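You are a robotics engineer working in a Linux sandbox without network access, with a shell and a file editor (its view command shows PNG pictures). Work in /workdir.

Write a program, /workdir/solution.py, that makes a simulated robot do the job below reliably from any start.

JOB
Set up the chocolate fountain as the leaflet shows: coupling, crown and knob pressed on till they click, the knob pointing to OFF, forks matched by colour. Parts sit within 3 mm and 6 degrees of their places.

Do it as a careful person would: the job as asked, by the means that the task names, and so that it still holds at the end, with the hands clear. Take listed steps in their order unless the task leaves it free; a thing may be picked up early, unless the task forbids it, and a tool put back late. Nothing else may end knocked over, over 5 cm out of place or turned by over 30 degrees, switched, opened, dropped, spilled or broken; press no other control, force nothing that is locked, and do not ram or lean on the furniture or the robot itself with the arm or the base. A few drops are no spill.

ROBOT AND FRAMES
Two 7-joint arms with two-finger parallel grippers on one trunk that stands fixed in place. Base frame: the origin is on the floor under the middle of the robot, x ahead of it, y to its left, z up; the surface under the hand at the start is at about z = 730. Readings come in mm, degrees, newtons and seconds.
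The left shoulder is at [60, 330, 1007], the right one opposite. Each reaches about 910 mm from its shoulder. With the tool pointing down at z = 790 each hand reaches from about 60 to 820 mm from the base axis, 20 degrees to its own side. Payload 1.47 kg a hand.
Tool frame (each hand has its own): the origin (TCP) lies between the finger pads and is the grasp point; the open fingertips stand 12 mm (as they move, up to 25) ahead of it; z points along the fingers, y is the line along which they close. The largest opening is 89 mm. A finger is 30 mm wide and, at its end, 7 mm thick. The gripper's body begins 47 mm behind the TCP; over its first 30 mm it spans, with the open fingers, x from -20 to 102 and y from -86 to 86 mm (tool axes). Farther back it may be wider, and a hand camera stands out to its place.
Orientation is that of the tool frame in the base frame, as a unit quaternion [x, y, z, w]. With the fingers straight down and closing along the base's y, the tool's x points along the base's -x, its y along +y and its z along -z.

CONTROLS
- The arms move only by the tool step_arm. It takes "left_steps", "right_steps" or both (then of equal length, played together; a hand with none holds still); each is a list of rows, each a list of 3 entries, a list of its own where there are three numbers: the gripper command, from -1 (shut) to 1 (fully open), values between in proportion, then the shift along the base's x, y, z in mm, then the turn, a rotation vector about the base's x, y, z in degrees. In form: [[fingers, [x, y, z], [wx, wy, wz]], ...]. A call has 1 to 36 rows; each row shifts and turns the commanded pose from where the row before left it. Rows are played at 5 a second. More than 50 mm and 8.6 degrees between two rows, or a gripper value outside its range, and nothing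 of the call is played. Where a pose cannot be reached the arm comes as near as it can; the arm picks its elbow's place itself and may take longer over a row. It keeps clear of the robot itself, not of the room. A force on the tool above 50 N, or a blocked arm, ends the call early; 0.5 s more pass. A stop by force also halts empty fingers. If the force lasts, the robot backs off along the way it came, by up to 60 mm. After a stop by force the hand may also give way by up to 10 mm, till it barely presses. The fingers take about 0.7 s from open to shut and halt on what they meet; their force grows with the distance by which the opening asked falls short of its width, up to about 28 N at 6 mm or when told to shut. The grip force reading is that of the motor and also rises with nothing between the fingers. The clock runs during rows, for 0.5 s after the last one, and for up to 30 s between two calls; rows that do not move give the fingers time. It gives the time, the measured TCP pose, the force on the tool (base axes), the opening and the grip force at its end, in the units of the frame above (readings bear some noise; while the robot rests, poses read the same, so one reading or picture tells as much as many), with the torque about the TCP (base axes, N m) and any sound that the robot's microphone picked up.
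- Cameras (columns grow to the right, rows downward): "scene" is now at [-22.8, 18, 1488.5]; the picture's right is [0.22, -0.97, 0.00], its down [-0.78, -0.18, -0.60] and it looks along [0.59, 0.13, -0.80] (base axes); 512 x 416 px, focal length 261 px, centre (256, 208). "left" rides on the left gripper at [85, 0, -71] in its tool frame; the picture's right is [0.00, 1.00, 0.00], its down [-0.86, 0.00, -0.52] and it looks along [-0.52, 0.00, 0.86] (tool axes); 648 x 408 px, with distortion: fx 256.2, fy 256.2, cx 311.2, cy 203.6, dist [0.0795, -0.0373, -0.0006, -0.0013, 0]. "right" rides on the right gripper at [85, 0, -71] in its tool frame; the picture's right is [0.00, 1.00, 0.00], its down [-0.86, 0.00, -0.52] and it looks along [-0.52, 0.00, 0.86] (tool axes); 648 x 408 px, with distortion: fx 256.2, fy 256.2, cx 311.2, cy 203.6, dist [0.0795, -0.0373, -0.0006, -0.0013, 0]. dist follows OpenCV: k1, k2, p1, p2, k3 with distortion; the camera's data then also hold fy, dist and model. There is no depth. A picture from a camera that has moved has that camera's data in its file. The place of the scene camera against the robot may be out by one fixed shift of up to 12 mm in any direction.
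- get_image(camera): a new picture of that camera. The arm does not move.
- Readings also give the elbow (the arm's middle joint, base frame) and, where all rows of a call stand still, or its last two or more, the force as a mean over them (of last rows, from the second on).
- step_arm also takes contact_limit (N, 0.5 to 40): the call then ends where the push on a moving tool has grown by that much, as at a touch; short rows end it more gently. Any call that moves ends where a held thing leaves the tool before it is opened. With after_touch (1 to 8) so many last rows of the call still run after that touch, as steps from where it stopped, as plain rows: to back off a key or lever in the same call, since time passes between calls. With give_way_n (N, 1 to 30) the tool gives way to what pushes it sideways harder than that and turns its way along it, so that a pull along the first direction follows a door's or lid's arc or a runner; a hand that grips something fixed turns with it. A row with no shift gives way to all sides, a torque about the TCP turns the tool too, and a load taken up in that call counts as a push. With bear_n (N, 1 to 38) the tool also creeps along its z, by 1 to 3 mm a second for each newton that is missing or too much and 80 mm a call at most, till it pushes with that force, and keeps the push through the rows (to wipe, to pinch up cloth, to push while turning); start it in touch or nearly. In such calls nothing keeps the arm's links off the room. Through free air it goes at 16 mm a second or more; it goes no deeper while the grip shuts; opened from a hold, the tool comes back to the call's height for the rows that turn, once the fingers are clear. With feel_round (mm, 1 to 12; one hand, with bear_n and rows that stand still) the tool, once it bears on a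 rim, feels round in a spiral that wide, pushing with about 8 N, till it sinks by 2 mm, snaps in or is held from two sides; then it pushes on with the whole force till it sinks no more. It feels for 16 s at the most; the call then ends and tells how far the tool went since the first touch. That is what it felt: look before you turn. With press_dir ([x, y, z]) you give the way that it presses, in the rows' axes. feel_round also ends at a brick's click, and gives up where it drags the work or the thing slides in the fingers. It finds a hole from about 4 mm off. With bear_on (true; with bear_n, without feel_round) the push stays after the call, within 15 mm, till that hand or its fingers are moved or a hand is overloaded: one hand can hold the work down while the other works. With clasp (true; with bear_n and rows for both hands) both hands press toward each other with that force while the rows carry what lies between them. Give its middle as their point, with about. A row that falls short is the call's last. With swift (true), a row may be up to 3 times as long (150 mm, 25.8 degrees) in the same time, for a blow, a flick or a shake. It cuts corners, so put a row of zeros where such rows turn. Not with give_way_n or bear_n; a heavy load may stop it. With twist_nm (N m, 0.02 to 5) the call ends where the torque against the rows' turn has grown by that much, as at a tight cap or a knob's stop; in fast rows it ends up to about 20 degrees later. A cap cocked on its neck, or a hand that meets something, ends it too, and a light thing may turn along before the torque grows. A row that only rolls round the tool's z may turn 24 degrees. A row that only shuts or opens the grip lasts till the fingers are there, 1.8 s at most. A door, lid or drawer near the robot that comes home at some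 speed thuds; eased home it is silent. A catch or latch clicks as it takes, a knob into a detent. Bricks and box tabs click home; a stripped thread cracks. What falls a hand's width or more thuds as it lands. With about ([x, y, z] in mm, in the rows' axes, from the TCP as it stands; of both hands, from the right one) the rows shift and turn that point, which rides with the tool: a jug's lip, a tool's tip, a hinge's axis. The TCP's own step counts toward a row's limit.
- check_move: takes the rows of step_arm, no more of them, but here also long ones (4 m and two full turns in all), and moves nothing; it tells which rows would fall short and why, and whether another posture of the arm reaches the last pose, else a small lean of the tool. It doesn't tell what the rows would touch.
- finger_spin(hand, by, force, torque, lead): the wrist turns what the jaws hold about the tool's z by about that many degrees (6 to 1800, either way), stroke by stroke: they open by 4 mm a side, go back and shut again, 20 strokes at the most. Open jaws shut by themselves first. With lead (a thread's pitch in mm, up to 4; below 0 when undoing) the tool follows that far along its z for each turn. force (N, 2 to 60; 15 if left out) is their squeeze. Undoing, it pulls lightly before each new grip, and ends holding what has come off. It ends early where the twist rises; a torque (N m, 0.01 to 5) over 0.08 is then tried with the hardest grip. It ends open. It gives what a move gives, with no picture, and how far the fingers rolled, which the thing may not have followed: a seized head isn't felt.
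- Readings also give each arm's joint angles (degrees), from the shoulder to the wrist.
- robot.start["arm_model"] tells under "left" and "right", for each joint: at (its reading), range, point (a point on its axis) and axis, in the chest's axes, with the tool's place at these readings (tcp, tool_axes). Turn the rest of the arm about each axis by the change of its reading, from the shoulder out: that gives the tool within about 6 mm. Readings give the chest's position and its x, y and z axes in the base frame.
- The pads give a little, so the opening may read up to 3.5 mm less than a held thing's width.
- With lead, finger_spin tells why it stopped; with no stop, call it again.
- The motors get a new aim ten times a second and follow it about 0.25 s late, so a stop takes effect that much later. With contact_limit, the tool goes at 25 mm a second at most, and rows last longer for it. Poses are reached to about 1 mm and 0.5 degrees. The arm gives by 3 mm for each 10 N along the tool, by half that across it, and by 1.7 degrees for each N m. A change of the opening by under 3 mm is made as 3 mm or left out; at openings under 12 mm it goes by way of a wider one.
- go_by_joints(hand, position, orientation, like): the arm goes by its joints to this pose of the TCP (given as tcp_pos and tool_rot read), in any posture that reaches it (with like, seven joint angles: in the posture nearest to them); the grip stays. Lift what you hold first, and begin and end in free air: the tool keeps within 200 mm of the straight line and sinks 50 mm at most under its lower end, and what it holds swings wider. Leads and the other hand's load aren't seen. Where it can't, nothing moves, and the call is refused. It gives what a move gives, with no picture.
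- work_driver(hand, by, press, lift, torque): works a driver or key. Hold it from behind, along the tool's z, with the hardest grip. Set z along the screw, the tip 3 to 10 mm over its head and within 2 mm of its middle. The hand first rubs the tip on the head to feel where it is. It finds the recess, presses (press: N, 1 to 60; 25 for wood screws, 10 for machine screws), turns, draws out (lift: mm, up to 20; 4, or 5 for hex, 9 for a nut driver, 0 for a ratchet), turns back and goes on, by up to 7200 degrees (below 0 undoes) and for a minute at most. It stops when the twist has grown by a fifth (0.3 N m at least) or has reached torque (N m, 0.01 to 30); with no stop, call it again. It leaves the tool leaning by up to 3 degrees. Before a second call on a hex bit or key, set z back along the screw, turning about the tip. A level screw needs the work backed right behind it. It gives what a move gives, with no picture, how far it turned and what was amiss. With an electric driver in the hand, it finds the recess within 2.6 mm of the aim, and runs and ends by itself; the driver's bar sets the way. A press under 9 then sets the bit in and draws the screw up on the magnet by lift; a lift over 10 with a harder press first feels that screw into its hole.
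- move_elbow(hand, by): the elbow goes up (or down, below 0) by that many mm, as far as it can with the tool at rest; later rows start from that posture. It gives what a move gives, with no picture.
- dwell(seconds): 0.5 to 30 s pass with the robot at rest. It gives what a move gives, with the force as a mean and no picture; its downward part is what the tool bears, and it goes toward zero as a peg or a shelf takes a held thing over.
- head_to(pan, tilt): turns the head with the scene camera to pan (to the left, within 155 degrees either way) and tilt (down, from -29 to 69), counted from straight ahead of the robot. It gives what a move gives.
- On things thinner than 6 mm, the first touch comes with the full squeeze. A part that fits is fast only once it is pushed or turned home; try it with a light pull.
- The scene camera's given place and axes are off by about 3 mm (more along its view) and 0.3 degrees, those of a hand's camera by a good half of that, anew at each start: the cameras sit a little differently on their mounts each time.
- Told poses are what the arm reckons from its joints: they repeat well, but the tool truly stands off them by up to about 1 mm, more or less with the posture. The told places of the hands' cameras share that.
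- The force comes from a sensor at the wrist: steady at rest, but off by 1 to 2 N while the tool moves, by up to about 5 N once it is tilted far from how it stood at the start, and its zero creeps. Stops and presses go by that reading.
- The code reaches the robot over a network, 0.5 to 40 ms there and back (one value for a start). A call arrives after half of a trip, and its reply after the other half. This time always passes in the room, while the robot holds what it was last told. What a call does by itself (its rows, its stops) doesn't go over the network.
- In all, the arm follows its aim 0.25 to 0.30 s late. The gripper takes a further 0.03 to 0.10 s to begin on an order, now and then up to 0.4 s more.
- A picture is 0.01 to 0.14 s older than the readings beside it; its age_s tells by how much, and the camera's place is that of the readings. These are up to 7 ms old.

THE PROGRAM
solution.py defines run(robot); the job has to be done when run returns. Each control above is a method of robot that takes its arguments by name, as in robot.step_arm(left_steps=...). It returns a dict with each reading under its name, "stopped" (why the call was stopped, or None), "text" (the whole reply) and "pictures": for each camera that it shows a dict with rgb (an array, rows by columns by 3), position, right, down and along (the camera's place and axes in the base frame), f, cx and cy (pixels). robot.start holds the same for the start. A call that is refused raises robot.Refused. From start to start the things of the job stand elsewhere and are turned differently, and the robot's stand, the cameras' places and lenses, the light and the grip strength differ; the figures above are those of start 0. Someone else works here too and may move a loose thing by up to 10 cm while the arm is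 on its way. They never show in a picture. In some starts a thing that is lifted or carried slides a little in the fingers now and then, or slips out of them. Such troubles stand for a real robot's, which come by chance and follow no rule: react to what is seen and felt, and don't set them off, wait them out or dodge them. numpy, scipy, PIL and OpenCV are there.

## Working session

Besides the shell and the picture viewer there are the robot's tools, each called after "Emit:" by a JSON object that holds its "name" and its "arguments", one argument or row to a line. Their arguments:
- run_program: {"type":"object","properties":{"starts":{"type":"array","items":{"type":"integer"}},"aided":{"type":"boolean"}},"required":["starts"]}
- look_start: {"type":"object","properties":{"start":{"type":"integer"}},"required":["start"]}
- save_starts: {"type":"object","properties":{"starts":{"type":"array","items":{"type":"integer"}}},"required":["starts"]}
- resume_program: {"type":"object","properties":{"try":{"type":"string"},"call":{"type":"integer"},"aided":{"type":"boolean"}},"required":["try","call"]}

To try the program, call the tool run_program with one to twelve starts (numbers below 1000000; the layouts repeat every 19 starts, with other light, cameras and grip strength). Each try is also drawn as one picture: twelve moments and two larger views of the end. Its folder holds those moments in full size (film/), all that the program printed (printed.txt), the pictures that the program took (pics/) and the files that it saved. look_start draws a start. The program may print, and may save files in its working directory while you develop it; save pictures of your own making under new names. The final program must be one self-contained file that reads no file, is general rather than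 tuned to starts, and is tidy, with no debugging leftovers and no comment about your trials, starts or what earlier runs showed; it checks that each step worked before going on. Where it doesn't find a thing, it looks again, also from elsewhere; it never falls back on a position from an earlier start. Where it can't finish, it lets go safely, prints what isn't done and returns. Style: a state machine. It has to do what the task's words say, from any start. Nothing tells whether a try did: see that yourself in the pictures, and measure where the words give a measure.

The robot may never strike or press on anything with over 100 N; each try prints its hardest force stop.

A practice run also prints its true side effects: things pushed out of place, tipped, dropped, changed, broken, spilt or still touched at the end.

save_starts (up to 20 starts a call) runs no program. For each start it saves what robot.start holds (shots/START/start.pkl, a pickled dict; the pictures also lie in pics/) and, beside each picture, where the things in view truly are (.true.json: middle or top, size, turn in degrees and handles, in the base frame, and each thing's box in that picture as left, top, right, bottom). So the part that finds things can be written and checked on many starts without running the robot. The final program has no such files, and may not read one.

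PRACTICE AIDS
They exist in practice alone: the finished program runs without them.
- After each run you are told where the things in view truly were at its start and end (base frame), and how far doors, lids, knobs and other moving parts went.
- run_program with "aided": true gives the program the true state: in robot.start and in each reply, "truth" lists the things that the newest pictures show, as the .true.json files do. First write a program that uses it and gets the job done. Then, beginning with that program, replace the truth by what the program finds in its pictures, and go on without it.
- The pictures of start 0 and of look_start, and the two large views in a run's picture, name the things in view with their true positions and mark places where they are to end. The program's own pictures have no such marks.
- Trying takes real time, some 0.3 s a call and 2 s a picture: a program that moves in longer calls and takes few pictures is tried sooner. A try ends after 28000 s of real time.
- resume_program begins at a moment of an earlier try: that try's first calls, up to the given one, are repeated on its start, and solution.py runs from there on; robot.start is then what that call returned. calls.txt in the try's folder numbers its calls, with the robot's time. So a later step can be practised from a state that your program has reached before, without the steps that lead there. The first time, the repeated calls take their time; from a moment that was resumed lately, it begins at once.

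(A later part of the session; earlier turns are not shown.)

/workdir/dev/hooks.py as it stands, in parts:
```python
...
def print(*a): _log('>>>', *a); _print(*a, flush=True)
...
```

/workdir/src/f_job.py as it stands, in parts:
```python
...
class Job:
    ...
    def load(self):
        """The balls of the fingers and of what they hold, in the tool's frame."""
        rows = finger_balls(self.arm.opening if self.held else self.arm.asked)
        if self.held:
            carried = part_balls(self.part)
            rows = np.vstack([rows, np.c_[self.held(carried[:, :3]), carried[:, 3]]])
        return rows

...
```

Emit:
{"name": "run_program", "arguments": {
  "starts": [3,4,5,6,7,8,12,14],
  "aided": true
}}

```text
start 3: the program ran to its end; ended at 131 s after 67 calls; force stops 0; side effects: none; picture: runs/012_start3/film.png
truly, at the start (base frame, mm): fountain base middle [576.0, 59.0, 766.0], turned -94.0 degrees; fountain basin middle [563.0, 358.0, 759.0], turned -90.0 degrees; fountain auger middle [550.0, -340.0, 796.0], turned -90.0 degrees; fountain tower middle [369.0, -368.0, 793.0], turned 53.0 degrees; large tier middle [635.0, -190.0, 753.0], turned -90.0 degrees; middle tier middle [502.0, -180.0, 753.0], turned -90.0 degrees; small tier middle [564.0, -430.0, 743.0], turned 130.0 degrees; cup of raspberries middle [456.0, 490.0, 761.0], turned -24.0 degrees; cup of marshmallows middle [367.0, 328.0, 751.0], turned -84.0 degrees; fondue fork middle [680.0, 359.0, 801.0], turned -90.0 degrees; fondue fork middle [681.0, 471.0, 801.0], turned -90.0 degrees; fondue fork middle [680.0, 303.0, 801.0], turned -90.0 degrees; fondue fork middle [680.0, 415.0, 801.0], turned -90.0 degrees; drive coupling middle [347.0, -156.0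, 740.0], turned 180.0 degrees; fountain crown middle [582.0, -289.0, 749.0], turned -101.0 degrees; control knob middle [350.0, -246.0, 739.0], turned 129.0 degrees
truly, at the end (base frame, mm): fountain base middle [576.0, 59.0, 766.0], turned -94.0 degrees; fountain basin middle [563.0, 358.0, 759.0], turned -90.0 degrees; fountain auger middle [550.0, -340.0, 796.0], turned -90.0 degrees; fountain tower middle [369.0, -368.0, 793.0], turned 53.0 degrees; large tier middle [635.0, -190.0, 753.0], turned -90.0 degrees; middle tier middle [502.0, -180.0, 753.0], turned -90.0 degrees; small tier middle [564.0, -430.0, 743.0], turned 130.0 degrees; cup of raspberries middle [456.0, 490.0, 761.0], turned -24.0 degrees; cup of marshmallows middle [367.0, 328.0, 751.0], turned -84.0 degrees; fondue fork middle [680.0, 359.0, 801.0], turned -90.0 degrees; fondue fork middle [681.0, 471.0, 801.0], turned -90.0 degrees; fondue fork middle [680.0, 303.0, 801.0], turned -90.0 degrees; fondue fork middle [680.0, 415.0, 801.0], turned -90.0 degrees; drive coupling middle [347.0, -156.0, 740.0], turned 180.0 degrees; fountain crown middle [582.0, -289.0, 749.0], turned -101.0 degrees; control knob middle [506.0, 64.0, 759.0], turned -94.0 degrees
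coupling: there is no room for the hand
coupling: there is no room for the hand
coupling: there is no room for the hand
coupling: there is no room for the hand
Not done: coupling, basin, auger, tower, large tier, middle tier, small tier, crown, raspberries, marshmallows, green fork, blue fork, yellow fork, red fork
END robot 131s real 405s calls 67 pics 18

start 4: the program ran to its end; ended at 79 s after 37 calls; force stops 0; side effects: none; picture: runs/012_start4/film.png
truly, at the start (base frame, mm): fountain base middle [462.0, 158.0, 766.0], turned -87.0 degrees; fountain basin middle [512.0, 440.0, 759.0], turned -90.0 degrees; fountain auger middle [500.0, -240.0, 796.0], turned -90.0 degrees; fountain tower middle [422.0, -309.0, 793.0], turned -17.0 degrees; large tier middle [585.0, -90.0, 753.0], turned -90.0 degrees; middle tier middle [452.0, -80.0, 753.0], turned -90.0 degrees; small tier middle [392.0, -218.0, 753.0], turned -177.0 degrees; cup of raspberries middle [527.0, 636.0, 751.0], turned -106.0 degrees; cup of marshmallows middle [334.0, 541.0, 759.0], turned -52.0 degrees; fondue fork middle [629.0, 442.0, 801.0], turned -90.0 degrees; fondue fork middle [629.0, 554.0, 801.0], turned -90.0 degrees; fondue fork middle [629.0, 386.0, 801.0], turned -90.0 degrees; fondue fork middle [629.0, 498.0, 801.0], turned -90.0 degrees; drive coupling middle [323.0, -38.0, 740.0], turned -81.0 degrees; fountain crown middle [488.0, -165.0, 749.0], turned -90.0 degrees; control knob middle [337.0, -133.0, 745.0], turned 60.0 degrees
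truly, at the end (base frame, mm): fountain base middle [462.0, 158.0, 766.0], turned -87.0 degrees; fountain basin middle [512.0, 440.0, 759.0], turned -90.0 degrees; fountain auger middle [500.0, -240.0, 796.0], turned -90.0 degrees; fountain tower middle [422.0, -309.0, 793.0], turned -17.0 degrees; large tier middle [585.0, -90.0, 753.0], turned -90.0 degrees; middle tier middle [452.0, -80.0, 753.0], turned -90.0 degrees; small tier middle [392.0, -218.0, 753.0], turned -177.0 degrees; cup of raspberries middle [527.0, 636.0, 751.0], turned -106.0 degrees; cup of marshmallows middle [334.0, 541.0, 759.0], turned -52.0 degrees; fondue fork middle [629.0, 442.0, 801.0], turned -90.0 degrees; fondue fork middle [629.0, 554.0, 801.0], turned -90.0 degrees; fondue fork middle [629.0, 386.0, 801.0], turned -90.0 degrees; fondue fork middle [629.0, 498.0, 801.0], turned -90.0 degrees; drive coupling middle [323.0, -38.0, 740.0], turned -81.0 degrees; fountain crown middle [488.0, -165.0, 749.0], turned -90.0 degrees; control knob middle [337.0, -133.0, 745.0], turned 60.0 degrees
knob: there is no room for the hand
knob: there is no room for the hand
knob: there is no room for the hand
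knob: there is no room for the hand
Not done: knob, coupling, basin, auger, tower, large tier, middle tier, small tier, crown, raspberries, marshmallows, green fork, blue fork, yellow fork, red fork
END robot 79s real 415s calls 37 pics 12

start 5: the program ran to its end; ended at 610 s after 380 calls; force stops 1, the hardest at 50 N; side effects: none; picture: runs/012_start5/film.png
truly, at the start (base frame, mm): fountain base middle [645.0, 54.0, 766.0], turned -91.0 degrees; fountain basin middle [606.0, 321.0, 759.0], turned 87.0 degrees; fountain auger middle [650.0, -340.0, 796.0], turned -90.0 degrees; fountain tower middle [720.0, -333.0, 802.0], turned 93.0 degrees; large tier middle [735.0, -190.0, 753.0], turned -90.0 degrees; middle tier middle [602.0, -180.0, 753.0], turned -90.0 degrees; small tier middle [508.0, -399.0, 749.0], turned -180.0 degrees; cup of raspberries middle [472.0, 483.0, 756.0], turned -30.0 degrees; cup of marshmallows middle [584.0, 482.0, 761.0], turned 68.0 degrees; fondue fork middle [779.0, 354.0, 801.0], turned -90.0 degrees; fondue fork middle [778.0, 466.0, 801.0], turned -90.0 degrees; fondue fork middle [779.0, 298.0, 801.0], turned -90.0 degrees; fondue fork middle [778.0, 410.0, 801.0], turned -90.0 degrees; drive coupling middle [466.0, -170.0, 740.0], turned 150.0 degrees; fountain crown middle [638.0, -265.0, 749.0], turned -90.0 degrees; control knob middle [520.0, -199.0, 749.0], turned -54.0 degrees
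truly, at the end (base frame, mm): fountain base middle [645.0, 54.0, 766.0], turned -91.0 degrees; fountain basin middle [668.0, 54.0, 809.0], turned 86.0 degrees; large tier middle [668.0, 53.0, 840.0], turned -91.0 degrees; middle tier middle [669.0, 53.0, 868.0], turned -91.0 degrees; small tier middle [668.0, 53.0, 896.0], turned -150.0 degrees; cup of raspberries middle [608.0, 168.0, 760.0], turned -17.0 degrees; cup of marshmallows middle [500.0, 42.0, 751.0], turned 127.0 degrees; fountain crown middle [668.0, 54.0, 921.0], turned -91.0 degrees; control knob middle [575.0, 55.0, 759.0], turned -92.0 degrees
basin: it caught on the way down
basin: it caught on the way down
tower: it caught on the way down
marshmallows: the left arm fell short of its pose
marshmallows: the left arm fell short of its pose
marshmallows: the left arm fell short of its pose
marshmallows: the left arm fell short of its pose
Not done: marshmallows, green fork, blue fork, yellow fork, red fork
END robot 610s real 1303s calls 380 pics 81

start 6: the program ran to its end; ended at 169 s after 89 calls; force stops 0; side effects: none; picture: runs/012_start6/film.png
truly, at the start (base frame, mm): fountain base middle [572.0, 63.0, 766.0], turned -90.0 degrees; fountain basin middle [513.0, 417.0, 759.0], turned -179.0 degrees; fountain auger middle [550.0, -340.0, 796.0], turned -90.0 degrees; fountain tower middle [748.0, -348.0, 793.0], turned -43.0 degrees; large tier middle [635.0, -190.0, 753.0], turned -90.0 degrees; middle tier middle [502.0, -180.0, 753.0], turned -90.0 degrees; small tier middle [398.0, -370.0, 749.0], turned 167.0 degrees; cup of raspberries middle [646.0, 527.0, 751.0], turned 167.0 degrees; cup of marshmallows middle [372.0, 331.0, 756.0], turned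 117.0 degrees; fondue fork middle [679.0, 342.0, 801.0], turned -90.0 degrees; fondue fork middle [679.0, 454.0, 801.0], turned -90.0 degrees; fondue fork middle [679.0, 286.0, 801.0], turned -90.0 degrees; fondue fork middle [679.0, 398.0, 801.0], turned -90.0 degrees; drive coupling middle [420.0, -170.0, 750.0], turned -3.0 degrees; fountain crown middle [538.0, -265.0, 749.0], turned -90.0 degrees; control knob middle [415.0, -250.0, 749.0], turned 114.0 degrees
truly, at the end (base frame, mm): fountain base middle [572.0, 63.0, 766.0], turned -90.0 degrees; fountain basin middle [513.0, 417.0, 759.0], turned -179.0 degrees; fountain auger middle [550.0, -340.0, 796.0], turned -90.0 degrees; fountain tower middle [748.0, -348.0, 793.0], turned -43.0 degrees; large tier middle [635.0, -190.0, 753.0], turned -90.0 degrees; middle tier middle [502.0, -180.0, 753.0], turned -90.0 degrees; small tier middle [398.0, -370.0, 749.0], turned 167.0 degrees; cup of raspberries middle [646.0, 527.0, 751.0], turned 167.0 degrees; cup of marshmallows middle [372.0, 331.0, 756.0], turned 117.0 degrees; fondue fork middle [679.0, 342.0, 801.0], turned -90.0 degrees; fondue fork middle [679.0, 454.0, 801.0], turned -90.0 degrees; fondue fork middle [679.0, 286.0, 801.0], turned -90.0 degrees; fondue fork middle [679.0, 398.0, 801.0], turned -90.0 degrees; drive coupling middle [422.0, -172.0, 750.0], turned -63.0 degrees; fountain crown middle [538.0, -265.0, 749.0], turned -90.0 degrees; control knob middle [501.0, 63.0, 759.0], turned -90.0 degrees
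coupling: no grasp leads to its place
coupling: no grasp leads to its place
coupling: no grasp leads to its place
coupling: no grasp leads to its place
Not done: coupling, basin, auger, tower, large tier, middle tier, small tier, crown, raspberries, marshmallows, green fork, blue fork, yellow fork, red fork
END robot 169s real 555s calls 89 pics 26

start 7: the program ran to its end; ended at 180 s after 102 calls; force stops 0; side effects: none; picture: runs/012_start7/film.png
truly, at the start (base frame, mm): fountain base middle [558.0, 67.0, 766.0], turned -86.0 degrees; fountain basin middle [565.0, 355.0, 759.0], turned -175.0 degrees; fountain auger middle [550.0, -340.0, 796.0], turned -90.0 degrees; fountain tower middle [608.0, -358.0, 802.0], turned -155.0 degrees; large tier middle [635.0, -190.0, 753.0], turned -90.0 degrees; middle tier middle [502.0, -180.0, 753.0], turned -90.0 degrees; small tier middle [380.0, -330.0, 750.0], turned 159.0 degrees; cup of raspberries middle [404.0, 393.0, 761.0], turned 20.0 degrees; cup of marshmallows middle [555.0, 515.0, 757.0], turned 88.0 degrees; fondue fork middle [677.0, 457.0, 801.0], turned -89.0 degrees; fondue fork middle [681.0, 289.0, 801.0], turned -89.0 degrees; fondue fork middle [679.0, 401.0, 801.0], turned -89.0 degrees; drive coupling middle [371.0, -180.0, 740.0], turned -106.0 degrees; fountain crown middle [576.0, -287.0, 749.0], turned -86.0 degrees; control knob middle [428.0, -225.0, 749.0], turned -90.0 degrees; tier board middle [550.0, -245.0, 741.0], turned -90.0 degrees
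truly, at the end (base frame, mm): fountain base middle [558.0, 67.0, 766.0], turned -86.0 degrees; fountain basin middle [565.0, 355.0, 759.0], turned -175.0 degrees; fountain auger middle [550.0, -340.0, 796.0], turned -90.0 degrees; fountain tower middle [608.0, -358.0, 802.0], turned -155.0 degrees; large tier middle [635.0, -190.0, 753.0], turned -90.0 degrees; middle tier middle [502.0, -180.0, 753.0], turned -90.0 degrees; small tier middle [380.0, -330.0, 750.0], turned 159.0 degrees; cup of raspberries middle [404.0, 393.0, 761.0], turned 20.0 degrees; cup of marshmallows middle [555.0, 515.0, 757.0], turned 88.0 degrees; fondue fork middle [680.0, 345.0, 801.0], turned -89.0 degrees; fondue fork middle [677.0, 457.0, 801.0], turned -89.0 degrees; fondue fork middle [681.0, 289.0, 801.0], turned -89.0 degrees; fondue fork middle [679.0, 401.0, 801.0], turned -89.0 degrees; drive coupling middle [406.0, -92.0, 739.0], turned -142.0 degrees; fountain crown middle [576.0, -287.0, 749.0], turned -86.0 degrees; control knob middle [487.0, 62.0, 759.0], turned -85.0 degrees
coupling: stopped in row 6 (left hand): the held thing left the tool; the commanded pose is now the measured one
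coupling: no grasp leads to its place
coupling: no grasp leads to its place
coupling: no grasp leads to its place
Not done: coupling, basin, auger, tower, large tier, middle tier, small tier, crown, raspberries, marshmallows, green fork, blue fork, yellow fork, red fork
END robot 180s real 489s calls 102 pics 29

start 8: the program ran to its end; ended at 766 s after 479 calls; force stops 0; side effects: none; picture: runs/012_start8/film.png
truly, at the start (base frame, mm): fountain base middle [530.0, 119.0, 766.0], turned -96.0 degrees; fountain basin middle [512.0, 390.0, 759.0], turned -90.0 degrees; fountain auger middle [500.0, -290.0, 796.0], turned -90.0 degrees; fountain tower middle [586.0, -375.0, 793.0], turned -27.0 degrees; large tier middle [585.0, -140.0, 753.0], turned -90.0 degrees; middle tier middle [452.0, -130.0, 753.0], turned -90.0 degrees; small tier middle [347.0, -288.0, 753.0], turned -67.0 degrees; cup of raspberries middle [711.0, 504.0, 751.0], turned -9.0 degrees; cup of marshmallows middle [325.0, 289.0, 757.0], turned -169.0 degrees; fondue fork middle [629.0, 392.0, 801.0], turned -90.0 degrees; fondue fork middle [629.0, 504.0, 801.0], turned -90.0 degrees; fondue fork middle [629.0, 336.0, 801.0], turned -90.0 degrees; fondue fork middle [629.0, 448.0, 801.0], turned -90.0 degrees; drive coupling middle [320.0, -109.0, 740.0], turned 125.0 degrees; fountain crown middle [439.0, -257.0, 749.0], turned -78.0 degrees; control knob middle [321.0, -159.0, 739.0], turned -32.0 degrees
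truly, at the end (base frame, mm): fountain base middle [530.0, 119.0, 766.0], turned -96.0 degrees; fountain basin middle [552.0, 117.0, 809.0], turned -127.0 degrees; fountain tower middle [553.0, 116.0, 857.0], turned -18.0 degrees; large tier middle [553.0, 115.0, 840.0], turned -95.0 degrees; middle tier middle [553.0, 116.0, 868.0], turned -96.0 degrees; small tier middle [553.0, 116.0, 896.0], turned -74.0 degrees; cup of raspberries middle [503.0, 236.0, 760.0], turned -120.0 degrees; cup of marshmallows middle [478.0, 11.0, 760.0], turned -176.0 degrees; fondue fork middle [576.0, 245.0, 810.0], turned -97.0 degrees; fondue fork middle [613.0, 207.0, 810.0], turned -96.0 degrees; fondue fork middle [591.0, 14.0, 811.0], turned -92.0 degrees; fondue fork middle [549.0, -14.0, 810.0], turned -96.0 degrees; fountain crown middle [553.0, 116.0, 921.0], turned -85.0 degrees; control knob middle [460.0, 127.0, 759.0], turned -96.0 degrees; basin board middle [500.0, 420.0, 755.0], turned -90.0 degrees; tier board middle [500.0, -195.0, 741.0], turned -90.0 degrees
large tier: it caught on the way down
marshmallows: it caught on the way down
The fountain is set up.
END robot 766s real 1635s calls 479 pics 108

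start 12: the program ran to its end; ended at 208 s after 127 calls; force stops 0; side effects: none; picture: runs/012_start12/film.png
truly, at the start (base frame, mm): fountain base middle [569.0, 159.0, 766.0], turned -95.0 degrees; fountain basin middle [576.0, 415.0, 759.0], turned -92.0 degrees; fountain auger middle [550.0, -240.0, 796.0], turned -90.0 degrees; fountain tower middle [825.0, -257.0, 753.0], turned 152.0 degrees; large tier middle [635.0, -90.0, 753.0], turned -90.0 degrees; middle tier middle [502.0, -80.0, 753.0], turned -90.0 degrees; small tier middle [450.0, -307.0, 749.0], turned -143.0 degrees; cup of raspberries middle [618.0, 628.0, 751.0], turned -3.0 degrees; cup of marshmallows middle [445.0, 383.0, 761.0], turned -104.0 degrees; fondue fork middle [679.0, 442.0, 801.0], turned -90.0 degrees; fondue fork middle [679.0, 554.0, 801.0], turned -90.0 degrees; fondue fork middle [679.0, 386.0, 801.0], turned -90.0 degrees; fondue fork middle [679.0, 498.0, 801.0], turned -90.0 degrees; drive coupling middle [396.0, 12.0, 740.0], turned 179.0 degrees; fountain crown middle [538.0, -165.0, 749.0], turned -90.0 degrees; control knob middle [382.0, -83.0, 744.0], turned -49.0 degrees
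truly, at the end (base frame, mm): fountain base middle [569.0, 159.0, 766.0], turned -95.0 degrees; fountain basin middle [429.0, 156.0, 758.0], turned -92.0 degrees; fountain auger middle [550.0, -240.0, 796.0], turned -90.0 degrees; fountain tower middle [825.0, -257.0, 753.0], turned 152.0 degrees; large tier middle [635.0, -90.0, 753.0], turned -90.0 degrees; middle tier middle [502.0, -80.0, 753.0], turned -90.0 degrees; small tier middle [450.0, -307.0, 749.0], turned -143.0 degrees; cup of raspberries middle [618.0, 628.0, 751.0], turned -3.0 degrees; cup of marshmallows middle [445.0, 383.0, 761.0], turned -104.0 degrees; fondue fork middle [679.0, 442.0, 801.0], turned -90.0 degrees; fondue fork middle [679.0, 554.0, 801.0], turned -90.0 degrees; fondue fork middle [679.0, 386.0, 801.0], turned -90.0 degrees; fondue fork middle [679.0, 498.0, 801.0], turned -90.0 degrees; drive coupling middle [591.0, 157.0, 804.0], turned 159.0 degrees; fountain crown middle [538.0, -165.0, 749.0], turned -90.0 degrees; control knob middle [498.0, 165.0, 759.0], turned -94.0 degrees
basin: the left arm fell short of its pose
basin: the left arm fell short of its pose
basin: the left arm fell short of its pose
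basin: the left arm fell short of its pose
Not done: basin, auger, tower, large tier, middle tier, small tier, crown, raspberries, marshmallows, green fork, blue fork, yellow fork, red fork
END robot 208s real 635s calls 127 pics 29

start 14: the program ran to its end; ended at 110 s after 65 calls; force stops 0; side effects: none; picture: runs/012_start14/film.png
truly, at the start (base frame, mm): fountain base middle [642.0, 207.0, 766.0], turned -87.0 degrees; fountain basin middle [612.0, 499.0, 759.0], turned -90.0 degrees; fountain auger middle [600.0, -190.0, 796.0], turned -90.0 degrees; fountain tower middle [820.0, -322.0, 753.0], turned 33.0 degrees; large tier middle [685.0, -40.0, 753.0], turned -90.0 degrees; middle tier middle [552.0, -30.0, 753.0], turned -90.0 degrees; small tier middle [618.0, -270.0, 743.0], turned 90.0 degrees; cup of raspberries middle [599.0, 633.0, 761.0], turned 139.0 degrees; cup of marshmallows middle [453.0, 447.0, 761.0], turned -134.0 degrees; fondue fork middle [729.0, 502.0, 801.0], turned -90.0 degrees; fondue fork middle [728.0, 614.0, 801.0], turned -90.0 degrees; fondue fork middle [729.0, 446.0, 801.0], turned -90.0 degrees; fondue fork middle [728.0, 558.0, 801.0], turned -90.0 degrees; drive coupling middle [460.0, -12.0, 750.0], turned 105.0 degrees; fountain crown middle [624.0, -137.0, 749.0], turned 173.0 degrees; control knob middle [423.0, -64.0, 739.0], turned 180.0 degrees
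truly, at the end (base frame, mm): fountain base middle [642.0, 207.0, 766.0], turned -87.0 degrees; fountain basin middle [612.0, 499.0, 759.0], turned -90.0 degrees; fountain auger middle [600.0, -190.0, 796.0], turned -90.0 degrees; fountain tower middle [820.0, -322.0, 753.0], turned 33.0 degrees; large tier middle [685.0, -40.0, 753.0], turned -90.0 degrees; middle tier middle [552.0, -30.0, 753.0], turned -90.0 degrees; small tier middle [618.0, -270.0, 743.0], turned 90.0 degrees; cup of raspberries middle [599.0, 633.0, 761.0], turned 139.0 degrees; cup of marshmallows middle [453.0, 447.0, 761.0], turned -134.0 degrees; drive coupling middle [460.0, -12.0, 750.0], turned 105.0 degrees; fountain crown middle [624.0, -137.0, 749.0], turned 173.0 degrees; control knob middle [536.0, 65.0, 744.0], turned -94.0 degrees; jar of coconut middle [505.0, -700.0, 763.0], turned -96.0 degrees; basin board middle [599.0, 529.0, 755.0], turned -90.0 degrees
knob: the right arm fell short of its pose
knob: the right arm fell short of its pose
knob: the right arm fell short of its pose
knob: the right arm fell short of its pose
Not done: knob, coupling, basin, auger, tower, large tier, middle tier, small tier, crown, raspberries, marshmallows, green fork, blue fork, yellow fork, red fork
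END robot 110s real 456s calls 65 pics 15
```

```bash
cd /workdir; for s in 3 4 14; do echo "=== $s"; cut -c1-330 runs/012_start$s/log.txt | tail -n 22; done
```

```text
=== 3
   #41 85s step l {'contact_limit': 6} p[ 350.5 -248.   763.3] F[-0.3 -0.3  0. ] o40.0 j[20, 56, 48, 94, -37, 36, -33] 
   [ 350.7 -246.4  738.9] t0.3 err[ 0.7 -0.4 -0.1] tt0 open 28.9 held [-9.7 -0.  22.5] [ 19.5  -0.2 -53.9]
CARRY knob [#43 p15 88s real 335s]
   aim held [-9.9 -0.2 22.4] [ 19.2  -0.2 -54. ] [471.3  45.9 790.7] t0.4 err[0.3 0.9 0.7] tt0 base[599.   57.9 731. ] -3.7 err[0.6 0.4]
   aim held [-9.8 -0.  22.3] [ 18.9  -0.2 -54.1] [506.3  62.8 783. ] t0.1 err[0.3 0.8 0. ] tt1 base[599.2  58.  730.7] -3.7 err[0.8 0.4]
SEAT knob [#49 p17 97s real 354s]
   #51 100s step l {'contact_limit': 5.0} p[508.3  64.3 784.8] F[-0.1  0.   0.6] o28.9 j[31, 22, 3, 124, -38, 30, 93] ['stopped in row 10 (left hand): TOUCH']
   left 0.8
   #52 102s step l {'contact_limit': 14} p[508.4  64.3 784.8] F[-0.6  0.4  0.9] o28.9 j[31, 22, 3, 124, -38, 30, 93] ['stopped in row 7 (left hand): TOUCH']
   #53 105s step l {'contact_limit': 22} p[508.2  64.6 783.3] F[-0.2  0.   0.8] o28.9 j[31, 22, 3, 124, -38, 30, 93] ['heard: snap', 'stopped in row 12 (left hand): TOUCH']
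CHECK knob [#55 p17 107s real 374s]
   goal [506.2  63.5 759.6] t0.1 err[ 0.2 -0.5  0.6] tt0 clicked True [([750.0, 768.0], -94.0)]
FIND coupling [#58 p18 112s real 380s]
>>> coupling: there is no room for the hand
FIND coupling [#62 p18 123s real 395s]
>>> coupling: there is no room for the hand
FIND coupling [#63 p18 125s real 397s]
>>> coupling: there is no room for the hand
FIND coupling [#64 p18 126s real 400s]
>>> coupling: there is no room for the hand
>>> Not done: coupling, basin, auger, tower, large tier, middle tier, small tier, crown, raspberries, marshmallows, green fork, blue fork, yellow fork, red fork
>>> END robot 131s real 405s calls 67 pics 18
=== 4
SURVEY knob [#0 p0 0s real 0s]
   base[485.9 160.7 729.9] 3.6 err[1.5 1.3] [array([500.7, 471.9]), array([ 501.1, -144.4])] [Calibration(shift=array([ 0.4, -0.2,  2. ]), warmth=np.float32(0.5579156)), Calibration(shift=array([ 0.5,  0.6, -3.9]), warmth=np.float32(0.43530655))]
   knob [ 339 -133  746] t34; coupling [324 -37 740] t91; basin [512 441 760] t0; auger [ 502 -240  796] t0; tower [ 424 -309  792] t0; large tier [587 -90 753] t0; middle tier [454 -80 753] t0; small tier [ 389 -215  759] t10; crown [ 490 -165  749] t0; raspberries [527 636 748] t0; marshmallows [333 542 749] t0; green fork [63
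FIND knob [#31 p12 40s real 378s]
>>> knob: there is no room for the hand
FIND knob [#32 p12 71s real 404s]
>>> knob: there is no room for the hand
FIND knob [#33 p12 73s real 407s]
>>> knob: there is no room for the hand
FIND knob [#34 p12 75s real 409s]
>>> knob: there is no room for the hand
>>> Not done: knob, coupling, basin, auger, tower, large tier, middle tier, small tier, crown, raspberries, marshmallows, green fork, blue fork, yellow fork, red fork
>>> END robot 79s real 415s calls 37 pics 12
=== 14
CARRY knob [#49 p15 93s real 425s]
   #50 93s step r  p[518.4  68.3 876.9] F[ 0.1  0.3 -0.5] o28.7 j[176, -71, -91, 89, 94, -63, -146] ['right hand out of reach, approached as far as the arm can: row 1 (row 1: joint 1 at its end (1 is at the shoulder); short by 9.0 mm and 3.0 degrees)']
   #51 94s step r  p[519.3  66.4 890.7] F[-0.3 -0.2 -0.5] o28.7 j[175, -68, -92, 88, 96, -62, -148] ['right hand out of reach, approached as far as the arm can: row 2 (row 2: joint 1 at its end (1 is at the shoulder); short by 16.0 mm and 0.0 degrees)']
   REFUSED go_by_joints it found no way there; nothing moved
>>> knob: the right arm fell short of its pose
   #53 96s step r  p[520.6  65.4 900.4] F[-0.5  0.4 -0.3] o28.7 j[176, -68, -91, 87, 97, -63, -149] ['right hand out of reach, approached as far as the arm can: row 3 (row 3: joint 1 at its end (1 is at the shoulder); short by 6.0 mm and 0.0 degrees)']
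CARRY knob [#53 p15 96s real 433s]
   #54 96s step r  p[521.6  65.7 901.3] F[-0.4  0.2 -0.2] o28.7 j[176, -68, -91, 87, 98, -64, -149] ['right hand out of reach, approached as far as the arm can: row 1 (row 1: joint 1 at its end (1 is at the shoulder); short by 9.0 mm and 3.0 degrees)']
   #55 97s step r  p[522.1  65.3 908.7] F[ 0.2  0.2 -0.7] o28.7 j[175, -68, -90, 86, 98, -64, -150] ['right hand out of reach, approached as far as the arm can: row 1 (row 1: joint 1 at its end (1 is at the shoulder); short by 5.0 mm and 0.0 degrees)']
   REFUSED go_by_joints it found no way there; nothing moved
>>> knob: the right arm fell short of its pose
   #57 98s step r  p[523.6  63.7 920.9] F[-0.2  0.2 -0.6] o28.7 j[175, -70, -87, 86, 95, -67, -149] ['right hand out of reach, approached as far as the arm can: row 3 (row 3: joint 1 at its end (1 is at the shoulder); short by 6.0 mm and 0.0 degrees)']
CARRY knob [#57 p15 98s real 439s]
   #58 99s step r  p[524.9  63.8 920.8] F[-0.3 -0.1 -0.4] o28.7 j[175, -68, -88, 86, 96, -66, -150] ['right hand out of reach, approached as far as the arm can: row 1 (row 1: joint 1 at its end (1 is at the shoulder); short by 9.0 mm and 3.0 degrees)']
   #59 100s step r  p[525.6  62.9 928.7] F[ 0.1  0.6 -0.6] o28.7 j[175, -68, -87, 85, 97, -67, -150] ['right hand out of reach, approached as far as the arm can: row 1 (row 1: joint 1 at its end (1 is at the shoulder); short by 5.0 mm and 0.0 degrees)']
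   REFUSED go_by_joints it found no way there; nothing moved
>>> knob: the right arm fell short of its pose
   #61 101s step r  p[525.6  62.8 928.8] F[ 0.3  0.3 -0.2] o40.2 j[175, -68, -87, 85, 97, -67, -150] ['heard: thud']
   #62 102s step r  p[526.3  62.4 935.1] F[ 0.2 -0.4  0.1] o40.2 j[175, -68, -86, 84, 98, -67, -151] ['right hand out of reach, approached as far as the arm can: row 1 (row 1: joint 1 at its end (1 is at the shoulder); short by 24.0 mm and 0.0 degrees)']
   #63 102s step r  p[527.2  61.8 942.1] F[-0.2  0.2 -0.2] o40.2 j[175, -67, -86, 84, 98, -68, -150] ['right hand out of reach, approached as far as the arm can: row 1 (row 1: joint 1 at its end (1 is at the shoulder); short by 14.0 mm and 0.0 degrees)']
>>> Not done: knob, coupling, basin, auger, tower, large tier, middle tier, small tier, crown, raspberries, marshmallows, green fork, blue fork, yellow fork, red fork
>>> END robot 110s real 456s calls 65 pics 15
```

```bash
cd /workdir; for s in 6 7 12; do echo "=== $s"; cut -c1-300 runs/012_start$s/log.txt | sed -n '/FIND coupling/,$p' | head -n 45; done
```

```text
=== 6
FIND coupling [#60 p18 117s real 478s]
   match coupling 0.53
>>> coupling: no grasp leads to its place
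FIND coupling [#66 p20 128s real 495s]
   match coupling 0.65
>>> coupling: no grasp leads to its place
FIND coupling [#75 p22 146s real 520s]
   match coupling 0.64
>>> coupling: no grasp leads to its place
FIND coupling [#81 p24 156s real 535s]
   match coupling 0.66
>>> coupling: no grasp leads to its place
>>> Not done: coupling, basin, auger, tower, large tier, middle tier, small tier, crown, raspberries, marshmallows, green fork, blue fork, yellow fork, red fork
>>> END robot 169s real 555s calls 89 pics 26
=== 7
FIND coupling [#59 p18 108s real 373s]
   match coupling 0.53
   [ 370.9 -179.5  741.1] t89.7 err[-0.1  0.5  1.1] tt90 plan left c8.4 lean70 az-9>-26 short3.3
PICK coupling [#64 p20 114s real 384s]
   #69 122s step l {'contact_limit': 6} p[ 376.4 -180.4  758.4] F[0.5 0.6 0.2] o33.6 j[40, 53, 20, 76, -3, 67, 47] 
   [ 370.7 -179.5  740.3] t89.0 err[-0.3  0.5  0.3] tt90 open 20.7 held [ 0.4 -0.  19.1] [ 54.    0.2 -19.3]
CARRY coupling [#71 p21 125s real 400s]
   #73 128s step l  p[ 422.4 -100.1  857.3] F[ 0.  -0.3 -0.2] o0.0 j[34, 21, 17, 112, -12, 41, 46] ['stopped in row 6 (left hand): the held thing left the tool; the commanded pose is now the measured one']
>>> coupling: stopped in row 6 (left hand): the held thing left the tool; the commanded pose is now the measured one
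SEARCH coupling [#74 p21 129s real 409s]
   [405.8 -90.8 739.4] t116.7 err[-0.2  1.2  0.4] tt117
FIND coupling [#82 p23 143s real 430s]
   match coupling 0.59
>>> coupling: no grasp leads to its place
FIND coupling [#88 p25 154s real 448s]
   match coupling 0.61
>>> coupling: no grasp leads to its place
FIND coupling [#94 p27 164s real 466s]
   match coupling 0.60
>>> coupling: no grasp leads to its place
>>> Not done: coupling, basin, auger, tower, large tier, middle tier, small tier, crown, raspberries, marshmallows, green fork, blue fork, yellow fork, red fork
>>> END robot 180s real 489s calls 102 pics 29
=== 12
FIND coupling [#57 p18 109s real 479s]
   match coupling 0.52
   [397.3  12.7 740.4] t89.8 err[1.3 0.7 0.4] tt90 plan left c9.3 lean70 az-88>-20 short3.3
PICK coupling [#62 p20 114s real 488s]
   #67 124s step l {'contact_limit': 6} p[396.3   8.6 758.2] F[-0.1  0.1  0.6] o32.5 j[-103, -72, 120, 71, -137, -76, 114] 
   [396.3  14.  739.4] t88.9 err[ 0.3  2.  -0.6] tt90 open 20.8 held [ 0.9  0.  19.9] [ 53.8   0.1 -19.6]
CARRY coupling [#69 p21 126s real 503s]
   aim held [ 1.1 -0.2 20.2] [ 53.8   0.2 -19.8] [558.3 170.3 836. ] t0.5 err[ 1.3  1.3 -1. ] tt1 base[591.8 158.6 730.9] -4.7 err[0.4 1.5]
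   aim held [ 1.1 -0.2 20. ] [ 53.7   0.2 -19.9] [591.4 158.  828.2] t0.3 err[ 1.4  1.  -1.8] tt1 base[591.7 158.3 730.8] -4.7 err[0.3 1.2]
SEAT coupling [#76 p23 137s real 522s]
   #78 140s step l {'contact_limit': 13} p[574.6 164.5 813.1] F[-1.4  0.1 10.9] o20.8 j[-118, -64, 131, 140, -2, -79, 46] 
   left 2.6
PRESS coupling [#81 p23 144s real 532s]
   #85 155s step l {'contact_limit': 14} p[592.4 158.2 846.6] F[-0.5  0.2  1.4] o0.0 j[-142, -73, 109, 48, -115, -87, 158] ['stopped in row 20 (left hand): TOUCH']
   #86 159s step l {'contact_limit': 22} p[592.4 158.3 842.3] F[-0.4  0.4  1.6] o0.0 j[-142, -74, 108, 48, -114, -87, 157] ['heard: snap', 'stopped in row 16 (left hand): TOUCH']
CHECK coupling [#87 p23 160s real 554s]
   goal [592.1 157.4 804.8] t0.0 err[1.1 0.4 0.8] tt0 clicked True [([790.0, 818.0], 159.0)]
FIND basin [#90 p24 163s real 558s]
   match basin 0.08
FIND basin [#95 p26 167s real 568s]
   match basin 0.63
   [566.6 481.  760. ] t0.0 err[0.6 1.  1. ] tt0 plan left c2.3 lean10 az30>25 short0.0
PICK basin [#99 p28 172s real 575s]
   #104 180s step l {'contact_limit': 6} p[571.9 483.3 771.4] F[-0.3 -0.5  0.3] o70.0 j[-158, -68, 110, 88, -108, -64, 148] 
   [566.8 480.8 759.9] t0.1 err[0.8 0.8 0.9] tt0 open 58.0 held [-7.8 -0.  10.4] [ 10.2  -0.3 -56.4]
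CARRY basin [#106 p29 183s real 588s]
   #108 188s step l  p[509.1 153.  869.5] F[ 0.1 -0.6 -0.8] o58.0 j[-110, -88, 74, 99, -93, -95, 175] ['left hand out of reach, approached as far as the arm can: row 15 (row 15: joint 6, 7 at its end (1 is at the shoulder); short by 10.0 mm and 0.0 degre']
   #109 189s step l  p[508.4 155.3 910.2] F[-0.1 -0.3 -1.4] o58.0 j[-111, -82, 74, 96, -99, -95, 175] ['left hand out of reach, approached as far as the arm can: row 3 (row 3: joint 6, 7 at its end (1 is at the shoulder); short by 12.0 mm and 1.0 degrees']
   REFUSED go_by_joints it found no way there; nothing moved
>>> basin: the left arm fell short of its pose
   #111 190s step l  p[507.8 156.4 928.7] F[-0.2 -0.2 -1.3] o58.0 j[-111, -79, 73, 94, -102, -95, 176] ['left hand out of reach, approached as far as the arm can: row 4 (row 4: joint 6, 7 at its end (1 is at the shoulder); short by 9.0 mm and 0.0 degrees)']
CARRY basin [#111 p29 190s real 603s]
   #112 191s step l  p[506.9 154.3 928.3] F[-0.2 -0.3 -1.2] o58.0 j[-111, -79, 73, 95, -101, -94, 175] ['left hand out of reach, approached as far as the arm can: row 1 (row 1: joint 6, 7 at its end (1 is at the shoulder); short by 18.0 mm and 1.0 degrees']
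   #113 192s step l  p[505.6 155.4 942.6] F[ 0.  -0.3 -1.1] o58.0 j[-111, -78, 72, 94, -102, -96, 175] ['left hand out of reach, approached as far as the arm can: row 2 (row 2: joint 6, 7 at its end (1 is at the shoulder); short by 22.0 mm and 0.0 degrees']
   REFUSED go_by_joints it found no way there; nothing moved
>>> basin: the left arm fell short of its pose
   #115 194s step l  p[504.3 157.8 960.9] F[ 0.3 -0.3 -1.4] o58.0 j[-111, -74, 73, 93, -106, -95, 176] ['left hand out of reach, approached as far as the arm can: row 4 (row 4: joint 6, 7 at its end (1 is at the shoulder); short by 10.0 mm and 1.0 degrees']
CARRY basin [#115 p29 194s real 610s]
   #116 194s step l  p[503.5 155.8 960.4] F[ 0.1 -0.2 -1.3] o58.0 j[-111, -74, 73, 93, -106, -95, 175] ['left hand out of reach, approached as far as the arm can: row 1 (row 1: joint 6, 7 at its end (1 is at the shoulder); short by 19.0 mm and 1.0 degrees']
   #117 195s step l  p[502.3 157.6 973.1] F[-0.3 -0.5 -1.4] o58.0 j[-111, -73, 72, 92, -106, -95, 175] ['left hand out of reach, approached as far as the arm can: row 2 (row 2: joint 6, 7 at its end (1 is at the shoulder); short by 23.0 mm and 0.0 degrees']
   REFUSED go_by_joints it found no way there; nothing moved
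>>> basin: the left arm fell short of its pose
   #119 197s step l  p[502.5 158.9 982.8] F[ 0.  -0.2 -1.3] o58.0 j[-111, -71, 72, 91, -108, -95, 175] ['left hand out of reach, approached as far as the arm can: row 3 (row 3: joint 6, 7 at its end (1 is at the shoulder); short by 9.0 mm and 0.0 degrees)']
CARRY basin [#119 p29 197s real 616s]
   #120 197s step l  p[501.5 157.9 982. ] F[-0.2 -0.5 -1. ] o58.0 j[-111, -71, 72, 91, -108, -95, 175] ['left hand out of reach, approached as far as the arm can: row 1 (row 1: joint 6, 7 at its end (1 is at the shoulder); short by 20.0 mm and 2.0 degrees']
```

```bash
cd /workdir; python3 - <<'E'
import pickle
s=pickle.load(open('shots/2/start.pkl','rb'))
print(s['arm_model'])
E
sed -E 's/F\[[^]]*\]//' runs/012_start12/moves.txt | cut -c1-150 | sed -n '1,62p'
```

```text
{'left': {'at': [89.88, -43.02, -61.57, 120.53, -37.13, 84.58, -139.62], 'range': [[-175.0, 175.0], [-116.0, 118.0], [-175.0, 175.0], [-3.0, 181.0], [-175.0, 175.0], [-95.0, 178.0], [-175.0, 175.0]], 'point': [[60.0, 330.0, 0.0], [60.0, 330.0, 0.0], [59.6, 529.9, 214.2], [105.8, 511.7, 231.3], [400.2, 322.8, 261.5], [400.2, 322.8, 261.5], [458.5, 273.5, 164.7]], 'axis': [[0.0, 0.0, -1.0], [1.0, 0.0021, 0.0], [0.0014, -0.6822, -0.7311], [0.4747, 0.644, -0.6], [-0.7589, 0.6448, 0.0916], [0.6476, 0.762, 0.0015], [-0.0031, 0.0007, 1.0]], 'slides': [False, False, False, False, False, False, False], 'tcp': [458.9, 273.4, 14.9], 'tool_axes': [[-1.0, -0.0004, -0.0031], [-0.0004, 1.0, -0.0007], [0.0031, -0.0007, -1.0]]}, 'right': {'at': [94.23, -33.26, -61.5, 119.01, -29.46, 79.99, -137.08], 'range': [[-175.0, 175.0], [-116.0, 118.0], [-175.0, 175.0], [-3.0, 181.0], [-175.0, 175.0], [-95.0, 178.0], [-175.0, 175.0]], 'point': [[60.0, -330.0, 0.0], [60.0, -330.0, 0.0], [71.8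, -490.3, 245.0], [116.3, -466.0, 258.7], [397.9, -256.2, 264.8], [397.9, -256.2, 264.8], [453.5, -204.8, 167.6]], 'axis': [[0.0, 0.0, 1.0], [-0.9973, -0.0737, 0.0], [0.0404, -0.5469, 0.8362], [-0.5301, 0.6977, 0.482], [0.7211, 0.6699, -0.1766], [-0.6809, 0.7323, -0.0024], [-0.0004, -0.0037, -1.0]], 'slides': [False, False, False, False, False, False, False], 'tcp': [453.4, -205.4, 17.8], 'tool_axes': [[-1.0, 0.0001, 0.0004], [0.0001, 1.0, -0.0037], [-0.0004, -0.0037, -1.0]]}}
   #1 1s step l  p[ 460.8  343.4 1034.3]  o88.8 j[-57, -24, 47, 121, 18, 76, 163] 
   #2 2s step l  p[ 460.8  343.4 1070.6]  o88.8 j[-58, -23, 45, 115, 17, 82, 163] 
   #3 3s step r  p[ 383.3  -80.5 1085.2]  o88.8 j[44, -14, -5, 112, -1, 82, -141] 
   #4 8s go_b l  p[ 343.3  446.  1055. ]  o88.8 j[-31, -59, -1, 156, 18, 57, -38] 
   #5 11s go_b r  p[ 343.9 -445.8 1055.5]  o88.8 j[-31, -59, -1, 156, 18, 57, -38] 
   #6 12s step l  p[ 284.2  519.5 1015.7]  o88.8 j[-37, -58, -17, 160, 10, 56, -53] 
   #8 14s step l  p[ 453.8  520.4 1015.5]  o88.8 j[-22, -26, -8, 144, 20, 36, -44] 
   #10 16s step l  p[ 623.7  519.8 1015.7]  o88.8 j[-17, 4, -4, 115, 20, 33, -35] 
   #12 19s step l  p[ 623.5  229.7 1014.8]  o88.8 j[-1, -1, 12, 122, -11, 29, 20] 
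   #14 21s step l  p[ 453.5  230.2 1015.1]  o88.8 j[3, -36, 14, 152, 0, 33, 16] 
   #16 23s step l  p[ 284.   230.4 1015.3]  o88.8 j[17, -81, 17, 168, 5, 64, 22] 
   #18 25s step l  p[ 343.9  446.3 1055.7]  o88.8 j[1, -65, -23, 156, -16, 57, -10] 
   #19 27s step r  p[ 283.4 -330.1 1015.3]  o88.8 j[-24, -93, 13, 170, 24, 74, -22] 
   #21 29s step r  p[ 454.3 -329.6 1015.2]  o88.8 j[-30, -43, 28, 153, 33, 38, -24] 
   #23 31s step r  p[ 623.8 -330.3 1016.2]  o88.8 j[-50, -4, 50, 124, 6, 28, -4] 
   #25 34s step r  p[ 623.3  -59.6 1014.3]  o88.8 j[-21, 18, 57, 104, -45, 46, 58] 
   #27 36s step r  p[ 453.6  -60.6 1015.4]  o88.8 j[-14, -26, 50, 136, 2, 36, 36] 
   #29 38s step r  p[ 283.6  -59.9 1015. ]  o88.8 j[12, -54, 44, 150, 14, 53, 43] 
   #31 41s step r  p[ 343.5 -445.  1055.8]  o88.8 j[-1, -65, -22, 157, -14, 56, -12] 
   #32 76s step l  p[ 333.3  -90.3 1056.3]  o88.8 j[37, -18, 19, 132, 5, 34, 2] 
   #33 78s step l  p[334.3 -88.6 813.8]  o88.8 j[49, 15, -3, 134, -90, -3, 86] 
   #35 80s step l  p[403.8 -33.4 813. ]  o88.8 j[35, 16, -2, 134, -86, -10, 70] 
   #37 83s step l  p[375.4 -87.9 813.5]  o88.8 j[52, 19, 10, 128, -82, 39, 120] 
   #38 84s step l  p[375.4 -85.5 796.3]  o88.8 j[53, 21, 10, 128, -85, 39, 123] 
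   #40 86s step l  p[374.3 -85.6 790.7]  o41.2 j[53, 22, 10, 128, -86, 39, 124] 
   #41 88s step l {'contact_limit': 6} p[376.2 -83.6 767.6]  o41.2 j[53, 25, 9, 127, -90, 38, 128] 
   #42 89s step l  p[376.  -83.6 767.4]  o28.4 j[53, 25, 9, 127, -89, 38, 128] 
   #43 91s step l  p[376.1 -83.2 795.4]  o28.4 j[52, 21, 10, 128, -85, 38, 123] 
   #44 92s step l  p[375.6 -83.1 814.8]  o28.4 j[52, 18, 10, 129, -83, 38, 120] 
   #45 96s step l  p[482.3 196.8 815.2]  o28.4 j[-70, 30, 77, 144, -39, 22, -21] 
   #47 97s step l  p[500.4 163.5 815.7]  o28.4 j[-58, 30, 70, 139, -38, 22, -17] 
   #48 98s step l  p[500.2 163.9 805.3]  o28.4 j[-55, 31, 67, 139, -40, 20, -17] 
   #50 99s step l  p[499.9 163.4 799.2]  o28.4 j[-53, 31, 65, 138, -40, 20, -16] 
   #51 102s step l {'contact_limit': 5.0} p[500.5 163.1 784.9]  o28.4 j[-48, 31, 60, 138, -43, 17, -14] ['stopped in row 10 (left hand): TOUCH']
   #52 104s step l {'contact_limit': 14} p[500.3 163.  783.6]  o28.4 j[-48, 31, 59, 138, -43, 17, -13] ['heard: snap', 'stopped in row 7 (left hand): 
   #53 105s step l  p[500.6 163.1 784.5]  o40.4 j[-49, 32, 60, 138, -43, 17, -14] 
   #54 106s step l  p[500.  163.5 813.3]  o40.4 j[-56, 30, 69, 139, -38, 21, -17] 
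   #55 107s step l  p[499.6 163.4 829.3]  o88.8 j[-61, 29, 75, 139, -35, 24, -19] 
   #56 109s step l  p[490.7 216.7 829.3]  o88.8 j[-42, 4, 50, 157, -17, -11, 5] 
   #58 112s step l  p[348.2  -2.3 829.8]  o88.8 j[-53, -5, 102, 159, -6, -10, 14] 
   #59 113s step l  p[348.   -1.4 815.1]  o88.8 j[-77, -8, 124, 159, -13, -15, 20] 
   #61 114s step l  p[410.7  64.6 815.9]  o88.8 j[-123, -8, 146, 154, -54, -17, 38] 
   #63 119s step l  p[397.4   6.5 815.8]  o88.8 j[-103, -68, 118, 69, -140, -82, 113] 
   #64 120s step l  p[397.1   6.5 790.6]  o88.8 j[-104, -70, 120, 68, -140, -80, 115] 
   #66 122s step l  p[396.5   8.1 783.2]  o32.5 j[-102, -70, 120, 72, -139, -77, 114] 
   #67 124s step l {'contact_limit': 6} p[396.3   8.6 758.2]  o32.5 j[-103, -72, 120, 71, -137, -76, 114] 
   #68 125s step l  p[396.2   8.4 758.6]  o20.8 j[-103, -72, 120, 71, -137, -76, 114] 
   #69 126s step l  p[396.3   8.6 786.2]  o20.8 j[-103, -69, 121, 71, -140, -78, 114] 
   #70 128s step l  p[396.5   7.8 857.5]  o20.8 j[-102, -65, 115, 69, -141, -85, 113] 
   #71 133s step l  p[541.2 176.9 857.8]  o20.8 j[-113, -55, 125, 151, -8, -80, 44] 
   #72 134s step l  p[540.  176.7 841.8]  o20.8 j[-114, -58, 128, 150, -5, -82, 44] 
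   #74 136s step l  p[574.2 165.2 842.2]  o20.8 j[-115, -58, 127, 144, -7, -76, 45] 
   #75 137s step l  p[573.4 164.3 834.1]  o20.8 j[-116, -60, 128, 143, -6, -77, 45] 
   #77 138s step l  p[573.6 164.8 827.9]  o20.8 j[-116, -61, 129, 142, -5, -77, 45] 
   #78 140s step l {'contact_limit': 13} p[574.6 164.5 813.1]  o20.8 j[-118, -64, 131, 140, -2, -79, 46] 
   #79 142s step l  p[574.8 164.4 813.3]  o20.8 j[-118, -64, 130, 141, -4, -78, 46] 
   #80 143s step l  p[574.7 164.6 813. ]  o33.2 j[-118, -64, 130, 141, -4, -78, 46] 
   #81 144s step l  p[574.4 164.6 866.8]  o33.2 j[-114, -54, 124, 145, -11, -74, 44] 
   #82 145s step l  p[574.5 164.6 866.8]  o0.0 j[-114, -54, 124, 145, -11, -74, 44] 
   #83 149s step l  p[591.4 158.3 866.3]  o0.0 j[-144, -72, 109, 43, -116, -90, 160] 
   #84 150s step l  p[592.5 158.3 860.4]  o0.0 j[-144, -73, 110, 44, -116, -90, 160] 
   #85 155s step l {'contact_limit': 14} p[592.4 158.2 846.6]  o0.0 j[-142, -73, 109, 48, -115, -87, 158] ['stopped in row 20 (left hand): TOUCH']
```

```bash
cd /workdir; sed -E 's/F\[[^]]*\]//' runs/012_start14/moves.txt | cut -c1-150 | sed -n '18,40p'; grep -n "plan" runs/012_start14/log.txt runs/012_start12/log.txt | cut -c1-200
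```

```text
   #28 34s step r  p[ 453.5  -60.5 1015.9]  o88.9 j[-15, -27, 52, 136, 4, 36, 36] 
   #30 36s step r  p[ 283.7  -59.2 1015. ]  o88.9 j[11, -55, 45, 150, 16, 53, 41] 
   #32 40s step r  p[ 343.  -445.8 1055.5]  o88.9 j[-3, -64, -21, 157, -12, 56, -13] 
   #33 73s step r  p[ 430.7 -114.6 1055.4]  o88.9 j[30, -32, -1, 143, 5, 38, -11] 
   #34 75s step r  p[ 429.  -116.3  809.4]  o88.9 j[148, -10, -115, 161, 19, -17, -26] 
   #36 77s step r  p[376.9 -42.7 808.7]  o88.9 j[175, -16, -116, 153, 65, -26, -51] 
   #38 79s step r  p[422.7 -64.5 809.2]  o88.9 j[175, -50, -109, 131, 84, -68, -53] 
   #39 80s step r  p[421.2 -64.1 788.6]  o88.9 j[175, -56, -109, 132, 78, -71, -51] 
   #41 82s step r  p[422.9 -64.6 784. ]  o41.3 j[176, -56, -110, 131, 78, -71, -51] 
   #42 84s step r {'contact_limit': 6} p[423.2 -64.  763.5]  o41.3 j[175, -62, -110, 131, 73, -74, -51] 
   #43 85s step r  p[423.2 -64.  763.6]  o28.7 j[175, -62, -110, 131, 73, -74, -51] 
   #44 86s step r  p[422.8 -63.8 791.7]  o28.7 j[174, -60, -106, 131, 78, -74, -53] 
   #45 88s step r  p[422.6 -64.3 830.2]  o28.7 j[171, -56, -101, 130, 84, -75, -58] 
   #46 90s step r  p[513.8  71.2 830.4]  o28.7 j[175, -76, -93, 93, 87, -61, -143] ['right hand out of reach, approached as far as the arm can: row 10
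   #47 91s step r  p[515.7  69.3 858.8]  o28.7 j[175, -76, -88, 91, 87, -66, -145] ['right hand out of reach, approached as far as the arm can: row 3 
   #49 93s step r  p[517.8  67.5 876.2]  o28.7 j[175, -70, -92, 90, 95, -62, -146] ['right hand out of reach, approached as far as the arm can: row 4 
   #50 93s step r  p[518.4  68.3 876.9]  o28.7 j[176, -71, -91, 89, 94, -63, -146] ['right hand out of reach, approached as far as the arm can: row 1 
   #51 94s step r  p[519.3  66.4 890.7]  o28.7 j[175, -68, -92, 88, 96, -62, -148] ['right hand out of reach, approached as far as the arm can: row 2 
   #53 96s step r  p[520.6  65.4 900.4]  o28.7 j[176, -68, -91, 87, 97, -63, -149] ['right hand out of reach, approached as far as the arm can: row 3 
   #54 96s step r  p[521.6  65.7 901.3]  o28.7 j[176, -68, -91, 87, 98, -64, -149] ['right hand out of reach, approached as far as the arm can: row 1 
   #55 97s step r  p[522.1  65.3 908.7]  o28.7 j[175, -68, -90, 86, 98, -64, -150] ['right hand out of reach, approached as far as the arm can: row 1 
   #57 98s step r  p[523.6  63.7 920.9]  o28.7 j[175, -70, -87, 86, 95, -67, -149] ['right hand out of reach, approached as far as the arm can: row 3 
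   #58 99s step r  p[524.9  63.8 920.8]  o28.7 j[175, -68, -88, 86, 96, -66, -150] ['right hand out of reach, approached as far as the arm can: row 1 
runs/012_start14/log.txt:6:   [423.6 -64.4 739.5] t0.0 err[ 0.6 -0.4  0.5] tt0 plan right c2.2 lean30 az-0>93 short0.0
runs/012_start12/log.txt:6:   [384.  -82.5 744.5] t23.7 err[2.  0.5 0.5] tt25 plan left c2.1 lean20 az-15>-59 short0.0
runs/012_start12/log.txt:21:   [397.3  12.7 740.4] t89.8 err[1.3 0.7 0.4] tt90 plan left c9.3 lean70 az-88>-20 short3.3
runs/012_start12/log.txt:40:   [566.6 481.  760. ] t0.0 err[0.6 1.  1. ] tt0 plan left c2.3 lean10 az30>25 short0.0
```

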